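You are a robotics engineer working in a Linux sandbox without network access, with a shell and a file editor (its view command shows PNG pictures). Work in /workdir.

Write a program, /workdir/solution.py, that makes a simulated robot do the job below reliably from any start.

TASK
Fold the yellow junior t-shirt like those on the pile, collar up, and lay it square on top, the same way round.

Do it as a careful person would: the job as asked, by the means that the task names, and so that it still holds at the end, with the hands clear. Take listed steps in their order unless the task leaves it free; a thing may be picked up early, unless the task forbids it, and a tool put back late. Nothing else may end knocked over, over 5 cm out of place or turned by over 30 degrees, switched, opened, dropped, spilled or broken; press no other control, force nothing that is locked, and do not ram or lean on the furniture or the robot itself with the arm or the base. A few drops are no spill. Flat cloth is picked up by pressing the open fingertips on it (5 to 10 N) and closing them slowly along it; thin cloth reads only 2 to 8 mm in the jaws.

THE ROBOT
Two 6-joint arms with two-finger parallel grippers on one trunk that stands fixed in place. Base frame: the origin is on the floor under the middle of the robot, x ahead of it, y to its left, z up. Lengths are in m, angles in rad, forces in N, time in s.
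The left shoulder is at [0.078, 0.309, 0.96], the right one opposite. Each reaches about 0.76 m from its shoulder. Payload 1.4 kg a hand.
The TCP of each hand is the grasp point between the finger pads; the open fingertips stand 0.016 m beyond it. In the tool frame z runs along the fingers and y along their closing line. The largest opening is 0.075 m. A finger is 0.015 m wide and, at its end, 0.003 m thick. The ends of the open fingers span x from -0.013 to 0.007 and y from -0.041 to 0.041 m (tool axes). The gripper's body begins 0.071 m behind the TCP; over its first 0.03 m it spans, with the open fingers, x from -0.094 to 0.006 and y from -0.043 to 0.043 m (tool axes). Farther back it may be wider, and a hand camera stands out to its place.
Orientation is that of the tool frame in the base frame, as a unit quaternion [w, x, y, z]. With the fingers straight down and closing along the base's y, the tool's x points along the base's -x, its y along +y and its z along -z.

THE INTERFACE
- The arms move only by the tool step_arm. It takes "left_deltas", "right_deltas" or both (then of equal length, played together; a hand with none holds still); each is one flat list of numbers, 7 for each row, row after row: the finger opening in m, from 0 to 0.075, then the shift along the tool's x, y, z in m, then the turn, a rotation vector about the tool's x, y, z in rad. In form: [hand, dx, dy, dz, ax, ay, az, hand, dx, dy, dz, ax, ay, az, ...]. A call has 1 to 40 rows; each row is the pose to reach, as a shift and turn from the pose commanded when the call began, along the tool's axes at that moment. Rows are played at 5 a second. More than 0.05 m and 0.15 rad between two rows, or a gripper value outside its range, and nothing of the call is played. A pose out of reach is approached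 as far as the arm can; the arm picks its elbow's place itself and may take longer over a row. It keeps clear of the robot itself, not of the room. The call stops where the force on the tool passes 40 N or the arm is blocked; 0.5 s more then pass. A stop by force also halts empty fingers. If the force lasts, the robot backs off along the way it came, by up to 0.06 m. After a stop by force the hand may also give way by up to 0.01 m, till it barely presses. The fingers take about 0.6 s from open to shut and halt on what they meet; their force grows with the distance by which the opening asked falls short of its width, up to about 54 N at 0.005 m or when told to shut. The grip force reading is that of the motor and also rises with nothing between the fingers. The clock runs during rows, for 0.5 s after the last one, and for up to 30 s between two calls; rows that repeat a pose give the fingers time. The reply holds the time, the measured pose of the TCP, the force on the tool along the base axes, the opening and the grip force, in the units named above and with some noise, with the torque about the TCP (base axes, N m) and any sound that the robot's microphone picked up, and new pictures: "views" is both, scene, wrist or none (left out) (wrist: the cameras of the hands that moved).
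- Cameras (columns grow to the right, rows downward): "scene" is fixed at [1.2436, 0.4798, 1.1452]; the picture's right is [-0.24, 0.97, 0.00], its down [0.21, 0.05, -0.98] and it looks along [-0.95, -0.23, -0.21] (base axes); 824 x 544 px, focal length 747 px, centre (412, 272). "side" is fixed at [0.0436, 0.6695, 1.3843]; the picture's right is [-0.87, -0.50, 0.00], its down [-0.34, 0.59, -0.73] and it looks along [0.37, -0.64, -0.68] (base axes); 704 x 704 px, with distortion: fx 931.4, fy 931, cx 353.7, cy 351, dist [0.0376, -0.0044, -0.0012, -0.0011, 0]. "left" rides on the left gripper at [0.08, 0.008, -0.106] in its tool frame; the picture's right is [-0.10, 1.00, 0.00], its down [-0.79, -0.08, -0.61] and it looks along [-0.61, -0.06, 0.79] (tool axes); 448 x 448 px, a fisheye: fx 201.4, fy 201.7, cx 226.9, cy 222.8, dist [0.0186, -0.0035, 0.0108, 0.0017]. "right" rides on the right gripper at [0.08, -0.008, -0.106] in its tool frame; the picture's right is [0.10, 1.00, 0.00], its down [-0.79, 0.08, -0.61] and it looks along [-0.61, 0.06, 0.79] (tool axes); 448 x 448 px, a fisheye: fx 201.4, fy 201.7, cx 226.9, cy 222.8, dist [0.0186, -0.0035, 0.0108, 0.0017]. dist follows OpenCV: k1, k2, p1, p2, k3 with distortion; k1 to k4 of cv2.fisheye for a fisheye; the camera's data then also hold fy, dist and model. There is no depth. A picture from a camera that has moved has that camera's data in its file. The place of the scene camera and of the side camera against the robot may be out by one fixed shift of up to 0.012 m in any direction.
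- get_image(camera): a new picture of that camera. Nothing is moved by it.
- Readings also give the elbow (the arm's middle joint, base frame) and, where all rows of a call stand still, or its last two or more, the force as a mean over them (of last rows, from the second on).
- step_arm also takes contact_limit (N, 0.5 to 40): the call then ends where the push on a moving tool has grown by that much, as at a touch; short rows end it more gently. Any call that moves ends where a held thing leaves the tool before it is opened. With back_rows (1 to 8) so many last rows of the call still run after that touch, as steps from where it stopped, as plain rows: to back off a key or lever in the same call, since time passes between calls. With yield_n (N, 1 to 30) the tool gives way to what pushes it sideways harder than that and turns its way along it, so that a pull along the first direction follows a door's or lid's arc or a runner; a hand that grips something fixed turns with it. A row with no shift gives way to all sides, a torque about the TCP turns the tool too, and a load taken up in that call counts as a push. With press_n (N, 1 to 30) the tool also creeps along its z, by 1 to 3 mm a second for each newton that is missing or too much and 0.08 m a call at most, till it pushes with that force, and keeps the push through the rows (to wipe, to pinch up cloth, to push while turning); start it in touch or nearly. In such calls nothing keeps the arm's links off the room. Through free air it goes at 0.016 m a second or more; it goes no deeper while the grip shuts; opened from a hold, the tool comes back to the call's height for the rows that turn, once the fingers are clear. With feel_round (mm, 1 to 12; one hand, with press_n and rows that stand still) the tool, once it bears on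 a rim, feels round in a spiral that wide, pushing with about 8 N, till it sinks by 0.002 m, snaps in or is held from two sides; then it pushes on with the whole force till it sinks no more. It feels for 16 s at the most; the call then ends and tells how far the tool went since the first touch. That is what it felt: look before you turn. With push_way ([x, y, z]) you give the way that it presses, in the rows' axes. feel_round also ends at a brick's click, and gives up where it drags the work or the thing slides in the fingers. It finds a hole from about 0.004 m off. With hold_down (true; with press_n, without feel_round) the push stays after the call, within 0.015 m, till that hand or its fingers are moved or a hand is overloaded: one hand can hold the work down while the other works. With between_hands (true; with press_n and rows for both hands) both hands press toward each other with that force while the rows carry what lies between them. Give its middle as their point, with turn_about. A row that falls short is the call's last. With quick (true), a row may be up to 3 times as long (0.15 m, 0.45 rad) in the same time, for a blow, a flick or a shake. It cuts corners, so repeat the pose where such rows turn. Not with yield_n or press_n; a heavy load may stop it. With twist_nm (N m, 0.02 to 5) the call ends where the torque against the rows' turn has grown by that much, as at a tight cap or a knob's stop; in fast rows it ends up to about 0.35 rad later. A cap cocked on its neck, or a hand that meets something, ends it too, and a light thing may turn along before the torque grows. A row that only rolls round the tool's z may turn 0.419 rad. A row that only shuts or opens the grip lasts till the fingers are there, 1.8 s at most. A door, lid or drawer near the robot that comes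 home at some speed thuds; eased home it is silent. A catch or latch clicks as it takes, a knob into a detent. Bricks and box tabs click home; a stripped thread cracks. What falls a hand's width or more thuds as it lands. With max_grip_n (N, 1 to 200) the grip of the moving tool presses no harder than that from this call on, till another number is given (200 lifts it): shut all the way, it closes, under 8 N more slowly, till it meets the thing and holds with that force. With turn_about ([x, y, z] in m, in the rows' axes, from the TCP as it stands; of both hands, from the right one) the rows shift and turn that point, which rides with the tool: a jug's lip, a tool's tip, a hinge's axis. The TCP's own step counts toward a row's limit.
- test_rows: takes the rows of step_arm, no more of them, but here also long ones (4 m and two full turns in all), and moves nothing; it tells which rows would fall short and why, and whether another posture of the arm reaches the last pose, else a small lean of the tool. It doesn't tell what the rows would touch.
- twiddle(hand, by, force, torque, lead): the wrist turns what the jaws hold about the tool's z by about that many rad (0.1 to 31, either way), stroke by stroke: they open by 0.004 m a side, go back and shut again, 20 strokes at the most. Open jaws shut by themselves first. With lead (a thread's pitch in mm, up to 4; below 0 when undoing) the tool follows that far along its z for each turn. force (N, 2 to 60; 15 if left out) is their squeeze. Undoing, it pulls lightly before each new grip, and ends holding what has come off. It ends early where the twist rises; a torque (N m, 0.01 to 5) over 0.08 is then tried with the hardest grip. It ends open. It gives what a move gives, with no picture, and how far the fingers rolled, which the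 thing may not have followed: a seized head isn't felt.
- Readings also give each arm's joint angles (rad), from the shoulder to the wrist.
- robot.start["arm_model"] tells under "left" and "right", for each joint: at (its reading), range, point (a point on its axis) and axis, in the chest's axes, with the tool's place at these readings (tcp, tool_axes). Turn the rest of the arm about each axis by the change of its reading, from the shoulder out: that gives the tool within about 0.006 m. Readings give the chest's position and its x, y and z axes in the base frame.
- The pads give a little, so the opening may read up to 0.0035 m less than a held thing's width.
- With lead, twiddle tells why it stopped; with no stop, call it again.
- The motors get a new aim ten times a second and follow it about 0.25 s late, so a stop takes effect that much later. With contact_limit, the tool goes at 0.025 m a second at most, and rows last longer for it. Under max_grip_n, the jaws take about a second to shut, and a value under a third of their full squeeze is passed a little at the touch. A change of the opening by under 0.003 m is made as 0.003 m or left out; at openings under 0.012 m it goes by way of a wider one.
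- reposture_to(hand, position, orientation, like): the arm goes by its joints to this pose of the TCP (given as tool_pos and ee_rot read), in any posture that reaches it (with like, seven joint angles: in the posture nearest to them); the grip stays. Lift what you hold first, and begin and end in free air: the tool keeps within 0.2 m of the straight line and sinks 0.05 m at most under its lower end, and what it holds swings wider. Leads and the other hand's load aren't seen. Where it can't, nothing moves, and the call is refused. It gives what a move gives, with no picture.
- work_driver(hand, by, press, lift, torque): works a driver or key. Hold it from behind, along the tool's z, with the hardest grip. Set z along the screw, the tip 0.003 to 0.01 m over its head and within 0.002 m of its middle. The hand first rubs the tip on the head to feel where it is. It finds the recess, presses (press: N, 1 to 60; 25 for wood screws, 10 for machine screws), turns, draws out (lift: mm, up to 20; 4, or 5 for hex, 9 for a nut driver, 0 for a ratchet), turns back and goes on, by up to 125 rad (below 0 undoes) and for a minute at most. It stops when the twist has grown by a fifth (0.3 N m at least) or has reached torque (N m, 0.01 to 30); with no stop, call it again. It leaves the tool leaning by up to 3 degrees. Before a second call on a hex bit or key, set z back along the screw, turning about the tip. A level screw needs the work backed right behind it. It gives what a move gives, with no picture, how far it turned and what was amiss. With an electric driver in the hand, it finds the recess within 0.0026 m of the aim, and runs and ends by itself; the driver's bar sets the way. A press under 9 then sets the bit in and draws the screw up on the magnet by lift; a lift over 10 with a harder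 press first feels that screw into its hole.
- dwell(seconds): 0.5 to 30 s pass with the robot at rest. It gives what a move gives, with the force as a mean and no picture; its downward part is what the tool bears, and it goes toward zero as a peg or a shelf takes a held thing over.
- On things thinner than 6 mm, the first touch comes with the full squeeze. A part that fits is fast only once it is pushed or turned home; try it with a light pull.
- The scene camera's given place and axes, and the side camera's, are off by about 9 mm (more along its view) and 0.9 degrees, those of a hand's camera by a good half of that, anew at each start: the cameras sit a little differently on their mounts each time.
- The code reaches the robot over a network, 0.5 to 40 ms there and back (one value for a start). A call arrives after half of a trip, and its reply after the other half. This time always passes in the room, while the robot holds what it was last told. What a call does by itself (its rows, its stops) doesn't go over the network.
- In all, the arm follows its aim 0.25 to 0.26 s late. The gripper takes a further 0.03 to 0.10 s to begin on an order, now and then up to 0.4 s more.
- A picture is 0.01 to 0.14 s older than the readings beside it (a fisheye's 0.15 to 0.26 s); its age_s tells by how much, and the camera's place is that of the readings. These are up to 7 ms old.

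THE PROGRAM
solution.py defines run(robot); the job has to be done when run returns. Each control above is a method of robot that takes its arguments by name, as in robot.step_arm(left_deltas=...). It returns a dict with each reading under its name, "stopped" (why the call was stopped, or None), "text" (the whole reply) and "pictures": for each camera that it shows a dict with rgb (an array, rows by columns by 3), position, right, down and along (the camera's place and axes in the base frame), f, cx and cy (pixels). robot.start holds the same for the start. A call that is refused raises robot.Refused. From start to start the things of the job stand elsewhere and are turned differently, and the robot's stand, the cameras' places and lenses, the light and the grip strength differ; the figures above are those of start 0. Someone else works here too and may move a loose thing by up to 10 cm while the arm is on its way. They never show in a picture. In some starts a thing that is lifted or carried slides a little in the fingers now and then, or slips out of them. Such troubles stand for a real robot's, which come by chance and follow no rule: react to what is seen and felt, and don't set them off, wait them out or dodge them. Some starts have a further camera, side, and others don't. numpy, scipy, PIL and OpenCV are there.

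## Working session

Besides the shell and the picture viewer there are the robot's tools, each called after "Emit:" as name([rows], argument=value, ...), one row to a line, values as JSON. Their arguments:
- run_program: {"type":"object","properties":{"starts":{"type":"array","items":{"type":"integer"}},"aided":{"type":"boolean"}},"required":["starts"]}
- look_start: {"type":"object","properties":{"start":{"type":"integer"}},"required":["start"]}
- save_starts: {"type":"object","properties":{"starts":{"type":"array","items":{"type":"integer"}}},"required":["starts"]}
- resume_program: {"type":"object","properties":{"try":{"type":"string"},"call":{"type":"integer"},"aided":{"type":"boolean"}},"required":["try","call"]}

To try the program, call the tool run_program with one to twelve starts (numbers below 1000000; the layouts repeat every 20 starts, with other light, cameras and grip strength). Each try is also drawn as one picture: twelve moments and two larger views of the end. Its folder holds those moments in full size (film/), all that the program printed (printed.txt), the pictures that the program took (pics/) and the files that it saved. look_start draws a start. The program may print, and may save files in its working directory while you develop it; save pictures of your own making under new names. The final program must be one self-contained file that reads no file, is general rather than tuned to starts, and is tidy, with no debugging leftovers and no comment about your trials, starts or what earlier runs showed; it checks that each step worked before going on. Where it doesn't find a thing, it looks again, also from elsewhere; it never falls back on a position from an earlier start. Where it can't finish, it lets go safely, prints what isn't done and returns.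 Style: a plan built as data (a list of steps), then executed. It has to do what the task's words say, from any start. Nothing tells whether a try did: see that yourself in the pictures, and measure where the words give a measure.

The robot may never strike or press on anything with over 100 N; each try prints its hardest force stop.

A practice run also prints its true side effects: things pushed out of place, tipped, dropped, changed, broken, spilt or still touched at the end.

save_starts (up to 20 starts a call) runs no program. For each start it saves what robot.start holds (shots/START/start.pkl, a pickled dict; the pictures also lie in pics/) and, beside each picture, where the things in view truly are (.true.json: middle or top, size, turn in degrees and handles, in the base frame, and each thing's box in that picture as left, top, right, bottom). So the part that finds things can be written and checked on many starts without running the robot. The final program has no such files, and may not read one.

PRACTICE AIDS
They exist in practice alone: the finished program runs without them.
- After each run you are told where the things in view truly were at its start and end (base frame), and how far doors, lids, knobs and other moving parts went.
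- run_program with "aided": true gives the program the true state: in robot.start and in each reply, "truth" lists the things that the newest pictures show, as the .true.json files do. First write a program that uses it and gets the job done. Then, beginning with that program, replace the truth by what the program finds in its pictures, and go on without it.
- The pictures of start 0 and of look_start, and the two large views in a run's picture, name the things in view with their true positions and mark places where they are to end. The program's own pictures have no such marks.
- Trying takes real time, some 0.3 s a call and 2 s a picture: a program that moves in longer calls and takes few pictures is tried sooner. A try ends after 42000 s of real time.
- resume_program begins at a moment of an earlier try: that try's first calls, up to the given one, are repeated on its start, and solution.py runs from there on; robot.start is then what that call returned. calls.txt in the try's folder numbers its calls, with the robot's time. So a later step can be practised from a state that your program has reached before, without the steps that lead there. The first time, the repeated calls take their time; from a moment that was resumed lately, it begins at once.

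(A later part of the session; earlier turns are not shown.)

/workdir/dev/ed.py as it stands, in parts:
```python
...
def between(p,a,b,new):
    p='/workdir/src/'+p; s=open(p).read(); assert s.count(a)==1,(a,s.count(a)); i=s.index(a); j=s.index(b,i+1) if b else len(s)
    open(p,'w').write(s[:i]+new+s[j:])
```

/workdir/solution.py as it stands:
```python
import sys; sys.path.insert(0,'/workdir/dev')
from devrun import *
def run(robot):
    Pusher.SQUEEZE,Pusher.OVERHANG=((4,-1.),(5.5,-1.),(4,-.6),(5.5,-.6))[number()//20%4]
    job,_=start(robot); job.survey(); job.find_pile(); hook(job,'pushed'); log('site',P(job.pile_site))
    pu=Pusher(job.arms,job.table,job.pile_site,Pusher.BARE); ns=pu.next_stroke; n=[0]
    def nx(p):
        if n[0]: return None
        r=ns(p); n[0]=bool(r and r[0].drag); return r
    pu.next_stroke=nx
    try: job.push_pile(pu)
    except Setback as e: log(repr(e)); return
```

```bash
cd /workdir; ls -d runs/06[0-4]*; cat runs/060_start*/solution.py | head -40; echo ------; cat $(ls -d runs/064_* | head -1)/solution.py | head -60; for d in runs/060_* runs/061_* runs/064_*; do echo $d; grep -v "^ *[0-9]* *step_arm\|^\[" $d/log.txt | cut -c1-200 | head -12; done
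```

```text
runs/060_start13
runs/060_start2
runs/060_start7
runs/061_start16
runs/062_start16
runs/063_start16
runs/064_start13
runs/064_start2
runs/064_start6
runs/064_start7
import sys; sys.path.insert(0,'/workdir/dev')
from devrun import *
def L(job): return [(*t['centre'][:2],(t['yaw']+270)%360-180) for t in sorted([t for t in job.motion.robot.truth if t['name'].startswith('folded')],key=lambda t:-t['centre'][2])]
def layers(job): return ' '.join('(%.3f %.3f %.0f)'%l for l in L(job))
def run(robot):
    job,_=start(robot); m=job.motion
    if job.pile is None: job.survey()
    job.find_pile(); log('layers',layers(job)); rng=np.random.default_rng(int(os.getcwd().split('start')[1]))
    pu=Pusher(job.arms,job.table,job.shirt); pu.REACH=rad([0,45,60,75,90,105,120,150,180]),[.73,.71,.68,.67,.64,.59,.51,.45,.41]
    home=job.pile; data=[]
    for k in range(12):
        n=3000; face=rng.integers(0,4,n); sl=rng.choice([-.8,-.5,-.25,0,.25,.5,.8],n)
        st=Stroke(face,rng.uniform(-1,1,n)*(HALF[1-face%2]-.025),rng.uniform(.04,.12,n),sl)
        pl=Place(np.tile(job.pile.middle,(n,1)),np.full(n,job.pile.heading)); c=pu.cost(pl,st); e=pushed(pl,st)
        ok=np.nonzero(np.isfinite(c.min(0))&(abs(e.heading-pl.heading)<1)&(length(e.middle-home.middle+[.03,.03,0])<max(.1,length(job.pile.middle-home.middle+[.03,.03,0]))))[0]
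        for i in ok[:40]:
            h=HANDS[c[:,i].argmin()]; s=select(st,i); path=pu.poses(h,job.pile,s,.805)
            if path is not None: break
        else: log('none'); break
        b=L(job); p0=job.pile; job.push(h,path); job.pile=pushed(job.pile,s); e=job.pile; job.find_pile()
        log('  ',h,'face %d side %.3f dist %.3f slant %.2f'%tuple(s),'expected',P(e),'seen',P(job.pile),'true',layers(job))
        data.append((h,p0,s,b,L(job),job.pile,path)); pickle.dump(data,open('push.pkl','wb'))
    # drag by pressing on top
    c=at(job.pile.middle-[.03,0,0],PILE_TOP); h='right'; m.jaws[h]=.075
    f=downward(0,.2); m.glide({h:m.choose({h:Pose(c+.1*UP,f)})[0][h]}); m.touch({h:Pose(c,f)})
    a=job.arms[h]; d=np.array([0,-.08,0]) 
    m.follow({h:np.array([m.aimed(h)]+[a.pressing(a.solve(c+t*d,f)[0],18) for t in (0,.5,1)])},.04)
    m.carry([{h:Pose(c+d+.1*UP,f)}]); job.find_pile(); log('pressed drag',layers(job))
import sys; sys.path.insert(0,'/workdir/dev')
from devrun import *
def L(job): return [(*t['centre'][:2],(t['yaw']+270)%360-180) for t in sorted([t for t in job.motion.robot.truth if t['name'].startswith('folded')],key=lambda t:-t['centre'][2])]
def layers(job): return ' '.join('(%.3f %.3f %.0f)'%l for l in L(job))
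def run(robot):
    job,_=start(robot); m=job.motion
    if job.pile is None: job.survey()
    job.find_pile(); log('layers',layers(job)); rng=np.random.default_rng(int(os.getcwd().split('start')[1]))
    pu=Pusher(job.arms,job.table,job.shirt); pu.REACH=rad([0,45,60,75,90,105,120,150,180]),[.73,.71,.68,.67,.64,.59,.51,.45,.41]
    home=job.pile; data=[]
    for k in range(12):
        n=3000; face=rng.integers(0,4,n); sl=rng.choice([-.8,-.5,-.25,0,.25,.5,.8],n)
------
import sys; sys.path.insert(0,'/workdir/dev')
from devrun import *
def run(robot):
    job,_=start(robot); m=job.motion; job.survey()
    log('layers',layers(job),'B',P(job.pile_site))
    fp=job.find_pile
    def find(**k):
        e=job.pile; fp(**k); log('  expected',P(e),'seen',P(job.pile),'true',layers(job))
    job.find_pile=find
    ns=job.pusher.next_stroke
    def nx(p):
        r=ns(p)
        if r: log('  stroke',r[0],'f%d %.3f %.3f %.1f'%r[1])
        return r
    job.pusher.next_stroke=nx
    for k in range(4):
        d,a=misplacement(job.pile,job.pile_site)
        if d<.02 and a<.14: break
        job.drag_pile(job.pile_site)
    log('BACK')
    for k in range(9):
        if not job.push_pile(): break
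    log('end',misplacement(job.pile,job.home))
runs/060_start13
  [1] step_arm t=2.0 real=3 rows=7 stop=None l:[0.41, 0.144, 0.984] F[-5, 2, -2] g0.0147 r:[0.408, -0.143, 0.983] F[-6, -2, -3] g0.0154
  [2] step_arm t=5.8 real=4 rows=15 stop=None l:[0.492, 0.261, 0.987] F[3, -1, 1] g0.0147 r:[0.491, -0.262, 0.986] F[3, 1, 1] g0.0154
  [3] step_arm t=9.3 real=4 rows=14 stop=None l:[0.544, 0.243, 1.07] F[2, -1, 0] g0.0147 r:[0.544, -0.243, 1.072] F[3, 0, 1] g0.0154
  [4] step_arm t=12.6 real=4 rows=13 stop=None l:[0.585, 0.201, 0.965] F[-1, 1, 1] g0.0147 r:[0.585, -0.201, 0.965] F[-2, -1, 0] g0.0154
  [5] step_arm t=16.7 real=4 rows=17 stop=None l:[0.327, 0.21, 0.94] F[3, 0, 0] g0.0147 r:[0.327, -0.21, 0.939] F[3, 0, 0] g0.0154
  [6] step_arm t=22.0 real=5 rows=23 stop=None l:[0.414, 0.353, 0.983] F[-3, -1, -2] g0.0147 r:[0.415, -0.353, 0.984] F[-4, 1, -2] g0.0154
  [7] step_arm t=25.8 real=4 rows=15 stop=None l:[0.41, 0.413, 1.001] F[-4, 0, -2] g0.0147 r:[0.408, -0.412, 1.002] F[-3, 0, -1] g0.0154
  [8] step_arm t=33.4 real=6 rows=20 stop=None l:[0.358, 0.419, 0.974] F[3, 1, 0] g0.0147 r:[0.495, -0.071, 0.939] F[-5, -4, -2] g0.0154
layers (0.504 -0.154 -14) (0.502 -0.159 -13) (0.507 -0.164 -15)
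  [9] step_arm t=37.0 real=3 rows=15 stop=None l:[0.483, -0.002, 0.914] F[-5, 2, -1] g0.0013 r:[0.358, -0.424, 0.974] F[1, 0, 0] g0.0154
  [10] step_arm t=39.0 real=9 rows=7 stop=None l:[0.484, -0.005, 0.763] F[-7, 3, 1] g0.0013
  [11] step_arm t=43.3 real=37 rows=19 stop=None l:[0.366, -0.179, 0.757] F[-4, 6, 2] g0.0013
runs/060_start2
  [1] step_arm t=2.0 real=2 rows=7 stop=None l:[0.406, 0.144, 0.983] F[-6, 2, -3] g0.0152 r:[0.407, -0.145, 0.983] F[-5, -2, -2] g0.0152
  [2] step_arm t=5.8 real=4 rows=15 stop=None l:[0.491, 0.261, 0.985] F[4, -2, 1] g0.0152 r:[0.491, -0.261, 0.985] F[2, 1, 0] g0.0152
  [3] step_arm t=9.3 real=3 rows=14 stop=None l:[0.544, 0.243, 1.072] F[0, -1, -1] g0.0152 r:[0.545, -0.243, 1.075] F[5, 1, 3] g0.0152
  [4] step_arm t=12.6 real=4 rows=13 stop=None l:[0.585, 0.201, 0.965] F[-2, 1, 0] g0.0152 r:[0.583, -0.2, 0.962] F[-2, 0, 0] g0.0152
  [5] step_arm t=16.8 real=4 rows=17 stop=None l:[0.327, 0.21, 0.939] F[3, 0, 0] g0.0152 r:[0.327, -0.21, 0.939] F[2, 0, 0] g0.0152
  [6] step_arm t=22.1 real=5 rows=23 stop=None l:[0.415, 0.353, 0.983] F[-5, -1, -2] g0.0152 r:[0.416, -0.353, 0.982] F[-2, 1, -1] g0.0152
  [7] step_arm t=25.8 real=4 rows=15 stop=None l:[0.409, 0.412, 1.002] F[-3, 0, -1] g0.0152 r:[0.41, -0.412, 1.002] F[-5, 0, -3] g0.0152
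  [8] step_arm t=32.3 real=6 rows=13 stop=None l:[0.36, 0.422, 0.978] F[3, 0, 0] g0.0152 r:[0.473, -0.251, 0.937] F[-5, -1, -1] g0.0152
layers (0.436 -0.319 -24) (0.433 -0.317 -23) (0.436 -0.323 -25)
  [9] step_arm t=34.0 real=1 rows=5 stop=None l:[0.36, 0.422, 0.978] F[2, 0, 1] g0.0152 r:[0.286, -0.266, 0.904] F[3, 2, 2] g0.0028
  [10] step_arm t=36.1 real=2 rows=7 stop=None r:[0.294, -0.264, 0.759] F[-1, 1, 1] g0.0028
  [11] step_arm t=38.5 real=5 rows=9 stop=stopped in row 9 (right hand): the force on the tool passed its limit at 44 N (the readings are from after the stop); the commanded pose is now the measured o
runs/060_start7
  [1] step_arm t=1.8 real=2 rows=6 stop=None l:[0.41, 0.14, 0.984] F[-6, 2, -3] g0.0146 r:[0.409, -0.145, 0.983] F[-2, -1, -1] g0.0149
  [2] step_arm t=5.6 real=4 rows=15 stop=None l:[0.492, 0.261, 0.986] F[3, -1, 1] g0.0146 r:[0.491, -0.262, 0.985] F[5, 1, 2] g0.0149
  [3] step_arm t=9.1 real=4 rows=14 stop=None l:[0.545, 0.243, 1.072] F[4, -1, 1] g0.0146 r:[0.545, -0.242, 1.074] F[3, 0, 2] g0.0149
  [4] step_arm t=12.4 real=3 rows=13 stop=None l:[0.583, 0.201, 0.962] F[-3, 1, 0] g0.0146 r:[0.584, -0.201, 0.962] F[-2, 0, 0] g0.0149
  [5] step_arm t=16.5 real=4 rows=17 stop=None l:[0.327, 0.21, 0.939] F[4, 0, 1] g0.0146 r:[0.326, -0.211, 0.938] F[3, 0, 0] g0.0149
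  [6] step_arm t=21.9 real=5 rows=23 stop=None l:[0.416, 0.353, 0.983] F[-2, -1, -1] g0.0146 r:[0.416, -0.354, 0.984] F[-3, 2, -2] g0.0149
  [7] step_arm t=25.6 real=4 rows=15 stop=None l:[0.411, 0.412, 1.002] F[-5, 0, -3] g0.0146 r:[0.411, -0.412, 1.002] F[-6, 0, -3] g0.0149
  [8] step_arm t=32.6 real=6 rows=16 stop=None l:[0.358, 0.417, 0.97] F[4, 1, 1] g0.0146 r:[0.538, -0.255, 0.94] F[1, 0, 1] g0.0149
layers (0.557 -0.330 -13) (0.555 -0.336 -12) (0.559 -0.341 -15)
  [9] step_arm t=34.3 real=1 rows=5 stop=None l:[0.358, 0.417, 0.97] F[4, 0, 1] g0.0146 r:[0.536, -0.182, 0.907] F[-6, -4, -1] g0.0017
  [10] step_arm t=36.2 real=1 rows=7 stop=None r:[0.538, -0.182, 0.758] F[1, 0, 0] g0.0017
  [11] step_arm t=39.0 real=5 rows=11 stop=None r:[0.51, -0.278, 0.754] F[5, 7, 3] g0.0017
runs/061_start16
resumed /workdir/runs/058_start16/ck_heap_38.5_0.409_-0.032.pkl 0.00020000000000004736
layers (0.485 -0.338 -4) (0.484 -0.340 -2) (0.490 -0.347 -5)
  [10] step_arm t=42.3 real=3 rows=16 stop=None r:[0.489, -0.338, 0.925] F[4, 0, 2] g0.0748
  [11] step_arm t=43.7 real=1 rows=4 stop=None r:[0.488, -0.339, 0.858] F[2, 0, 2] g0.0748
  [12] step_arm t=45.0 real=1 rows=4 stop=None r:[0.485, -0.338, 0.822] F[0, -1, 2] g0.0748
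  [13] step_arm t=45.8 real=1 rows=1 stop=None r:[0.486, -0.339, 0.818] F[3, 0, 4] g0.0748
  [14] step_arm t=46.5 real=2 rows=1 stop=None r:[0.486, -0.339, 0.815] F[1, 0, 6] g0.0748
  [15] step_arm t=47.7 real=3 rows=3 stop=None r:[0.486, -0.338, 0.812] F[2, 0, 10] g0.0748
  [16] step_arm t=49.6 real=5 rows=7 stop=None r:[0.482, -0.37, 0.814] F[-2, 6, 11] g0.0742
     lag [ 1.8 -0.3  1.1  0.6  4.3  2. ] [-0.003  0.03  -0.002]
  [17] step_arm t=51.6 real=4 rows=7 stop=None r:[0.479, -0.367, 0.854] F[-4, 1, -3] g0.0748
  [18] step_arm t=55.4 real=4 rows=16 stop=None l:[0.356, 0.414, 0.972] F[0, 0, -2] g0.0146 r:[0.478, -0.476, 0.941] F[-6, 3, -2] g0.0156
runs/064_start13
  [1] step_arm t=2.0 real=3 rows=7 stop=None l:[0.409, 0.145, 0.983] F[-5, 2, -2] g0.0147 r:[0.407, -0.144, 0.983] F[-4, -2, -2] g0.0154
  [2] step_arm t=5.7 real=4 rows=15 stop=None l:[0.492, 0.261, 0.986] F[3, -1, 1] g0.0147 r:[0.491, -0.261, 0.985] F[3, 1, 1] g0.0154
  [3] step_arm t=9.2 real=4 rows=14 stop=None l:[0.544, 0.243, 1.073] F[3, -1, 1] g0.0147 r:[0.544, -0.244, 1.075] F[2, 0, 0] g0.0154
  [4] step_arm t=12.5 real=4 rows=13 stop=None l:[0.584, 0.201, 0.963] F[-2, 1, 0] g0.0147 r:[0.584, -0.201, 0.963] F[-2, -1, 0] g0.0154
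  [5] step_arm t=16.6 real=4 rows=17 stop=None l:[0.327, 0.21, 0.939] F[4, 0, 1] g0.0147 r:[0.327, -0.21, 0.939] F[4, 0, 1] g0.0154
  [6] step_arm t=21.9 real=5 rows=23 stop=None l:[0.414, 0.353, 0.983] F[-3, -1, -2] g0.0147 r:[0.416, -0.353, 0.984] F[-2, 1, -1] g0.0154
  [7] step_arm t=25.7 real=4 rows=15 stop=None l:[0.408, 0.413, 1.001] F[-3, 0, -1] g0.0147 r:[0.41, -0.412, 1.003] F[-4, 0, -2] g0.0154
layers (0.504 -0.154 -14) (0.502 -0.159 -13) (0.507 -0.164 -15) B (0.430 -0.320 70)
  [8] step_arm t=34.0 real=5 rows=7 stop=None l:[0.358, 0.418, 0.974] F[5, 2, 2] g0.0147 r:[0.491, -0.152, 0.91] F[0, 0, -1] g0.0746
  [9] step_arm t=35.4 real=1 rows=4 stop=None r:[0.495, -0.149, 0.855] F[-10, -3, -1] g0.0746
  [10] step_arm t=36.5 real=1 rows=3 stop=None r:[0.498, -0.148, 0.822] F[1, 0, 0] g0.0746
  [11] step_arm t=37.2 real=1 rows=1 stop=None r:[0.498, -0.148, 0.818] F[0, 1, 3] g0.0746
runs/064_start2
  [1] step_arm t=2.0 real=2 rows=7 stop=None l:[0.406, 0.144, 0.984] F[-6, 2, -2] g0.0152 r:[0.408, -0.145, 0.983] F[-5, -2, -3] g0.0152
  [2] step_arm t=5.7 real=4 rows=15 stop=None l:[0.491, 0.262, 0.986] F[5, -2, 2] g0.0152 r:[0.491, -0.261, 0.985] F[1, 1, 0] g0.0152
  [3] step_arm t=9.2 real=4 rows=14 stop=None l:[0.543, 0.243, 1.07] F[2, -1, 0] g0.0152 r:[0.545, -0.244, 1.074] F[5, 1, 2] g0.0152
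  [4] step_arm t=12.5 real=4 rows=13 stop=None l:[0.584, 0.201, 0.963] F[-2, 1, 1] g0.0152 r:[0.582, -0.2, 0.959] F[-3, 0, 0] g0.0152
  [5] step_arm t=16.7 real=4 rows=17 stop=None l:[0.327, 0.21, 0.939] F[4, 0, 0] g0.0152 r:[0.327, -0.21, 0.938] F[3, 0, 1] g0.0152
  [6] step_arm t=22.0 real=5 rows=23 stop=None l:[0.415, 0.353, 0.983] F[-3, -1, -2] g0.0152 r:[0.415, -0.353, 0.982] F[-5, 2, -2] g0.0152
  [7] step_arm t=25.8 real=4 rows=15 stop=None l:[0.41, 0.412, 1.002] F[-3, 0, -2] g0.0152 r:[0.41, -0.412, 1.002] F[-6, 0, -3] g0.0152
layers (0.436 -0.319 -24) (0.433 -0.317 -23) (0.436 -0.323 -25) B (0.400 -0.320 60)
  [8] step_arm t=34.9 real=6 rows=5 stop=None l:[0.358, 0.423, 0.977] F[-2, -1, -1] g0.0152 r:[0.435, -0.323, 0.913] F[2, -2, 2] g0.0752
  [9] step_arm t=36.2 real=1 rows=4 stop=None r:[0.438, -0.323, 0.855] F[0, 0, 1] g0.0752
  [10] step_arm t=37.4 real=1 rows=3 stop=None r:[0.437, -0.32, 0.822] F[1, 0, 2] g0.0752
  [11] step_arm t=38.1 real=1 rows=1 stop=None r:[0.438, -0.32, 0.818] F[-2, 0, 4] g0.0752
runs/064_start6
  [1] step_arm t=1.8 real=2 rows=6 stop=None l:[0.411, 0.144, 0.984] F[-3, 2, -2] g0.0151 r:[0.407, -0.144, 0.984] F[-5, -2, -2] g0.0151
  [2] step_arm t=5.5 real=4 rows=15 stop=None l:[0.491, 0.261, 0.985] F[2, -2, 0] g0.0151 r:[0.491, -0.261, 0.985] F[3, 1, 1] g0.0151
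  [3] step_arm t=9.1 real=4 rows=14 stop=None l:[0.544, 0.244, 1.072] F[3, 0, 1] g0.0151 r:[0.545, -0.243, 1.074] F[4, 1, 2] g0.0151
  [4] step_arm t=12.4 real=4 rows=13 stop=None l:[0.584, 0.201, 0.961] F[-4, 1, -1] g0.0151 r:[0.584, -0.201, 0.962] F[-3, -1, 0] g0.0151
  [5] step_arm t=16.5 real=4 rows=17 stop=None l:[0.328, 0.21, 0.939] F[4, 0, 1] g0.0151 r:[0.326, -0.21, 0.938] F[4, -1, 1] g0.0151
  [6] step_arm t=21.8 real=5 rows=23 stop=None l:[0.416, 0.353, 0.983] F[-4, -2, -2] g0.0151 r:[0.414, -0.353, 0.982] F[-4, 1, -1] g0.0151
  [7] step_arm t=25.6 real=4 rows=15 stop=None l:[0.41, 0.412, 1.001] F[-2, 0, -1] g0.0151 r:[0.41, -0.414, 1.001] F[-5, 0, -3] g0.0151
layers  B (0.580 -0.120 60)
  [8] step_arm t=35.0 real=6 rows=13 stop=None l:[0.358, 0.42, 0.971] F[5, 2, 1] g0.0151 r:[0.673, 0.002, 0.899] F[-9, -4, 1] g0.075
  [9] step_arm t=36.3 real=1 rows=4 stop=None r:[0.678, 0.005, 0.851] F[-1, 1, 1] g0.075
  [10] step_arm t=37.6 real=1 rows=4 stop=None r:[0.677, 0.005, 0.814] F[-1, -1, 3] g0.075
  [11] step_arm t=38.4 real=2 rows=1 stop=None r:[0.68, 0.006, 0.812] F[-6, -2, 4] g0.075
runs/064_start7
  [1] step_arm t=1.8 real=2 rows=6 stop=None l:[0.41, 0.14, 0.984] F[-5, 1, -2] g0.0146 r:[0.408, -0.145, 0.983] F[-5, -2, -2] g0.0149
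  [2] step_arm t=5.5 real=4 rows=15 stop=None l:[0.492, 0.261, 0.986] F[4, -1, 1] g0.0146 r:[0.492, -0.261, 0.985] F[3, 1, 1] g0.0149
  [3] step_arm t=9.1 real=4 rows=14 stop=None l:[0.545, 0.243, 1.076] F[4, -1, 2] g0.0146 r:[0.544, -0.243, 1.072] F[3, 0, 1] g0.0149
  [4] step_arm t=12.4 real=4 rows=13 stop=None l:[0.584, 0.201, 0.959] F[-5, 1, -2] g0.0146 r:[0.584, -0.201, 0.962] F[-2, 0, 1] g0.0149
  [5] step_arm t=16.5 real=4 rows=17 stop=None l:[0.327, 0.21, 0.939] F[2, 0, 0] g0.0146 r:[0.327, -0.21, 0.938] F[4, 0, 0] g0.0149
  [6] step_arm t=21.8 real=5 rows=23 stop=None l:[0.416, 0.353, 0.983] F[-2, -1, -1] g0.0146 r:[0.416, -0.353, 0.983] F[-3, 2, -2] g0.0149
  [7] step_arm t=25.5 real=4 rows=15 stop=None l:[0.411, 0.412, 1.002] F[-5, 0, -3] g0.0146 r:[0.409, -0.412, 1.002] F[-6, 0, -3] g0.0149
layers (0.557 -0.330 -13) (0.555 -0.336 -12) (0.559 -0.341 -15) B (0.430 -0.280 60)
  [8] step_arm t=33.6 real=5 rows=5 stop=None l:[0.358, 0.42, 0.97] F[3, 1, 1] g0.0146 r:[0.548, -0.335, 0.907] F[-5, 0, 0] g0.0748
  [9] step_arm t=35.0 real=1 rows=4 stop=None r:[0.554, -0.334, 0.853] F[-6, 0, 0] g0.0748
  [10] step_arm t=36.1 real=1 rows=3 stop=None r:[0.556, -0.332, 0.819] F[0, 0, 1] g0.0748
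  [11] step_arm t=36.8 real=1 rows=1 stop=None r:[0.558, -0.332, 0.817] F[0, -1, 3] g0.0748
```

```bash
cd /workdir; for d in runs/060_* runs/061_* runs/064_*; do echo $d; grep  "pressed drag\|expected\|^BACK\|^layers" $d/log.txt | cut -c1-170 | (if [[ $d == *060* ]]; then tail -2; else sed '/BACK/q'; fi); done; tail -22 runs/061_start16/solution.py | cut -c1-250
```

```text
runs/060_start13
   left face 0 side -0.050 dist 0.096 slant -0.25 expected (0.555 -0.230 -52) seen (0.581 -0.202 -45) true (0.580 -0.201 -44) (0.577 -0.198 -42) (0.577 -0.197 -41)
pressed drag (0.560 -0.263 -45) (0.558 -0.258 -44) (0.558 -0.257 -43)
runs/060_start2
layers (0.436 -0.319 -24) (0.433 -0.317 -23) (0.436 -0.323 -25)
runs/060_start7
   right face 3 side -0.053 dist 0.067 slant 0.00 expected (0.551 -0.395 1) seen (0.558 -0.373 2) true (0.556 -0.372 3) (0.557 -0.369 4) (0.564 -0.376 2)
   right face 3 side -0.047 dist 0.067 slant -0.50 expected (0.544 -0.446 29) seen (0.560 -0.423 33) true (0.559 -0.424 34) (0.557 -0.428 35) (0.565 -0.430 33)
runs/061_start16
layers (0.485 -0.338 -4) (0.484 -0.340 -2) (0.490 -0.347 -5)
drag (0, 0) 0 (0, -0.06) 0 12 expected (0.481 -0.398 -4) true (0.482 -0.363 -4) (0.480 -0.364 -3) (0.486 -0.372 -5)
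drag (0, 0) 0 (0, 0) 40 20 expected (0.477 -0.365 36) true (0.474 -0.354 30) (0.471 -0.358 32) (0.480 -0.360 29)
drag (-0.09, 0) 0 (0, 0) -30 15 expected (0.479 -0.398 0) true (0.474 -0.354 30) (0.471 -0.358 31) (0.480 -0.360 29)
drag (-0.08, -0.06) 45 (0, 0) 30 15 expected (0.417 -0.345 59) true (0.452 -0.341 43) (0.450 -0.344 44) (0.480 -0.360 29)
drag (-0.09, 0) 0 (0, -0.08) 30 15 expected (0.406 -0.394 73) true (0.411 -0.352 68) (0.412 -0.352 69) (0.463 -0.364 42)
drag (-0.09, 0) 0 (-0.05, 0.05) -30 8 expected (0.393 -0.330 37) true (0.401 -0.337 32) (0.414 -0.334 44) (0.461 -0.359 18)
drag (0, 0.07) -90 (0, 0) 40 22 expected (0.425 -0.299 72) true (0.385 -0.286 72) (0.408 -0.287 74) (0.462 -0.360 18)
runs/064_start13
layers (0.504 -0.154 -14) (0.502 -0.159 -13) (0.507 -0.164 -15) B (0.430 -0.320 70)
  expected (0.430 -0.320 56) seen (0.422 -0.322 34) true (0.422 -0.327 34) (0.419 -0.331 35) (0.427 -0.332 32)
  expected (0.430 -0.320 70) seen (0.413 -0.322 55) true (0.413 -0.325 55) (0.408 -0.328 56) (0.416 -0.327 53)
  expected (0.430 -0.320 70) seen (0.413 -0.323 64) true (0.414 -0.326 64) (0.408 -0.329 65) (0.416 -0.326 62)
BACK
runs/064_start2
layers (0.436 -0.319 -24) (0.433 -0.317 -23) (0.436 -0.323 -25) B (0.400 -0.320 60)
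  expected (0.400 -0.320 44) seen (0.430 -0.321 -25) true (0.436 -0.320 -24) (0.433 -0.317 -23) (0.436 -0.323 -25)
  expected (0.400 -0.320 44) seen (0.429 -0.321 -24) true (0.435 -0.320 -23) (0.433 -0.317 -22) (0.436 -0.323 -25)
  expected (0.400 -0.320 44) seen (0.429 -0.322 -25) true (0.435 -0.321 -23) (0.433 -0.317 -22) (0.436 -0.323 -25)
  expected (0.400 -0.320 44) seen (0.428 -0.322 -24) true (0.434 -0.321 -23) (0.433 -0.317 -22) (0.436 -0.323 -25)
BACK
runs/064_start6
layers  B (0.580 -0.120 60)
  expected (0.580 -0.120 60) seen (0.629 -0.033 38) true (0.627 -0.036 39) (0.629 -0.039 40) (0.638 -0.041 38)
  expected (0.580 -0.120 60) seen (0.608 -0.112 47) true (0.607 -0.115 47) (0.606 -0.113 48) (0.615 -0.114 45)
  expected (0.580 -0.120 60) seen (0.608 -0.111 47) true (0.607 -0.115 47) (0.606 -0.112 48) (0.615 -0.114 45)
  expected (0.580 -0.120 60) seen (0.606 -0.109 49) true (0.605 -0.113 50) (0.604 -0.110 51) (0.614 -0.111 48)
BACK
runs/064_start7
layers (0.557 -0.330 -13) (0.555 -0.336 -12) (0.559 -0.341 -15) B (0.430 -0.280 60)
  expected (0.430 -0.280 55) seen (0.424 -0.281 38) true (0.425 -0.284 39) (0.422 -0.289 40) (0.431 -0.289 37)
  expected (0.430 -0.280 60) seen (0.420 -0.284 51) true (0.421 -0.287 51) (0.417 -0.291 52) (0.426 -0.290 50)
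  expected (0.430 -0.280 60) seen (0.419 -0.283 56) true (0.420 -0.286 56) (0.416 -0.290 57) (0.425 -0.288 54)
BACK
def L(job): return [(*t['centre'][:2],(t['yaw']+270)%360-180) for t in sorted([t for t in job.motion.robot.truth if t['name'].startswith('folded')],key=lambda t:-t['centre'][2])]
def layers(job): return ' '.join('(%.3f %.3f %.0f)'%l for l in L(job))
def drag(job,h,spot,yaw,shift,swing,force):
    m=job.motion; a=job.arms[h]; p=job.pile; c=at(p.middle+turn(2,p.heading)@[*spot,0],PILE_TOP); m.jaws[h]=.075
    f=downward(p.heading+rad(yaw),.1,bearing(c-a.base)); m.glide({h:m.choose({h:Pose(c+.1*UP,f)})[0][h]}); m.touch({h:Pose(c,f)}); c[2]=m.height(h)
    Q=[]
    for t in np.linspace(0,1,8):
        e=c+t*np.array([*shift,0]); f=downward(p.heading+rad(yaw+t*swing),.1,bearing(e-a.base)); Q.append(a.solve(e,f)[0])
    m.follow({h:np.array([m.aimed(h),a.pressing(Q[0],force)])},.05)
    m.follow({h:np.array([a.pressing(q,force) for q in Q])},.05,hold=1); log('     lag',np.degrees(m.reached(h)-Q[-1]).round(1),a.pose(m.reached(h)).tip-e)
    r=a.pose(m.reached(h)); m.follow({h:np.array([m.aimed(h),m.reached(h),a.solve(r.tip+.05*UP,r.frame)[0]])},.08)
    hd=p.heading+rad(swing); job.pile=ex=Place(at(e-turn(2,hd)@[*spot,0],0),hd); job.find_pile(); log('drag',spot,yaw,shift,swing,force,'expected',P(ex),'true',layers(job))
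def run(robot):
    job,_=start(robot); m=job.motion
    log('layers',layers(job)); h='right'
    drag(job,h,(0,0),0,(0,-.06),0,12)
    drag(job,h,(0,0),0,(0,0),40,20)
    drag(job,h,(-.09,0),0,(0,0),-30,15)
    drag(job,h,(-.08,-.06),45,(0,0),30,15)
    drag(job,h,(-.09,0),0,(0,-.08),30,15)
    drag(job,h,(-.09,0),0,(-.05,0.05),-30,8)
    drag(job,h,(0,0.07),-90,(0,0),40,22)
```

```bash
cd /workdir; rm -rf dev/src_090; cp -r src dev/src_090; cd dev; cat ed.py; cat > /tmp/e1.py <<'EOF'
from ed import *
f='e_push'
between(f,"# A fingertip pushes on a face","BALANCE = -0.008",'''# A fingertip pushes on a face (0: toward the collar, then on round to the left), so far to the left
# of the pile's point of balance, over that distance.
Stroke = namedtuple("Stroke", "face side distance")
''')
EOF
grep -n "drag\|SQUEEZE\|OVERHANG\|FARTHER\|opposite" ../src/*.py | cut -c1-170
```

```text
def sub(p,*pairs):
    p='/workdir/src/'+p; s=open(p).read()
    for a,b in zip(pairs[::2],pairs[1::2]):
        assert s.count(a)==1,(p,a,s.count(a))
        s=s.replace(a,b)
    open(p,'w').write(s)
def between(p,a,b,new):
    p='/workdir/src/'+p; s=open(p).read(); assert s.count(a)==1,(a,s.count(a)); i=s.index(a); j=s.index(b,i+1) if b else len(s)
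    open(p,'w').write(s[:i]+new+s[j:])
../src/e_push.py:4:# of the pile's point of balance, over that distance. With a drag, the other hand presses on the
../src/e_push.py:5:# opposite face, and both draw the pile so far to the left between them.
../src/e_push.py:6:Stroke = namedtuple("Stroke", "face side distance drag")
../src/e_push.py:18:    chord = chord + np.asarray(share * stroke.drag)[..., None] * unit(way + np.pi / 2)
../src/e_push.py:22:def opposite(stroke):
../src/e_push.py:23:    return Stroke((stroke.face + 2) % 4, -stroke.side, stroke.distance, -stroke.drag)
../src/e_push.py:41:    # should end, how far it may be dragged, and how near to the arm's base and how far from it it can be pushed,
../src/e_push.py:47:    HOPELESS, OVERHANG = 8.0, -1.0
../src/e_push.py:48:    SQUEEZE, FARTHER = 4.5, 0.06  # for the pile held between both hands: their force, and their gain in reach
../src/e_push.py:59:        self.top, self.force, self.tolerance, self.drags, *self.reach = load
../src/e_push.py:81:        face, side, drag = combinations([0, 1], [-1, 1], self.drags)
../src/e_push.py:82:        drags = Stroke(face, side * (SIDES_OF_FACE[face] + 0.008), 0 * drag, side * drag)
../src/e_push.py:83:        strokes = Stroke(*map(np.concatenate, zip(pushes, drags)))
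../src/e_push.py:106:        if np.any(stroke.drag):
../src/e_push.py:107:            costs += np.where(stroke.drag, 1.7 + self.effort(place, opposite(stroke))[::-1], 0)
../src/e_push.py:118:            far += self.FARTHER * (stroke.drag != 0)
../src/e_push.py:142:                if stroke.drag:
../src/e_push.py:143:                    paths[other(hand)] = self.path(other(hand), place, opposite(stroke))
../src/e_push.py:150:        arm, slope = self.arms[hand], self.OVERHANG if stroke.drag else 0.05  # fingers that squeeze must not ride up
../src/e_push.py:170:        ahead, loaded = np.array([[-0.025, 0, 0.003, 0.003, 0.003, 0.003, -0.02], [0, 1 if stroke.drag else 0.3, 1, 1, 1, 1, 0]])
../src/e_push.py:171:        forces = (self.SQUEEZE if stroke.drag else self.force) * unit(ways) + np.sign(stroke.drag) * self.force / 2 * unit(ways + np.pi / 2)
```

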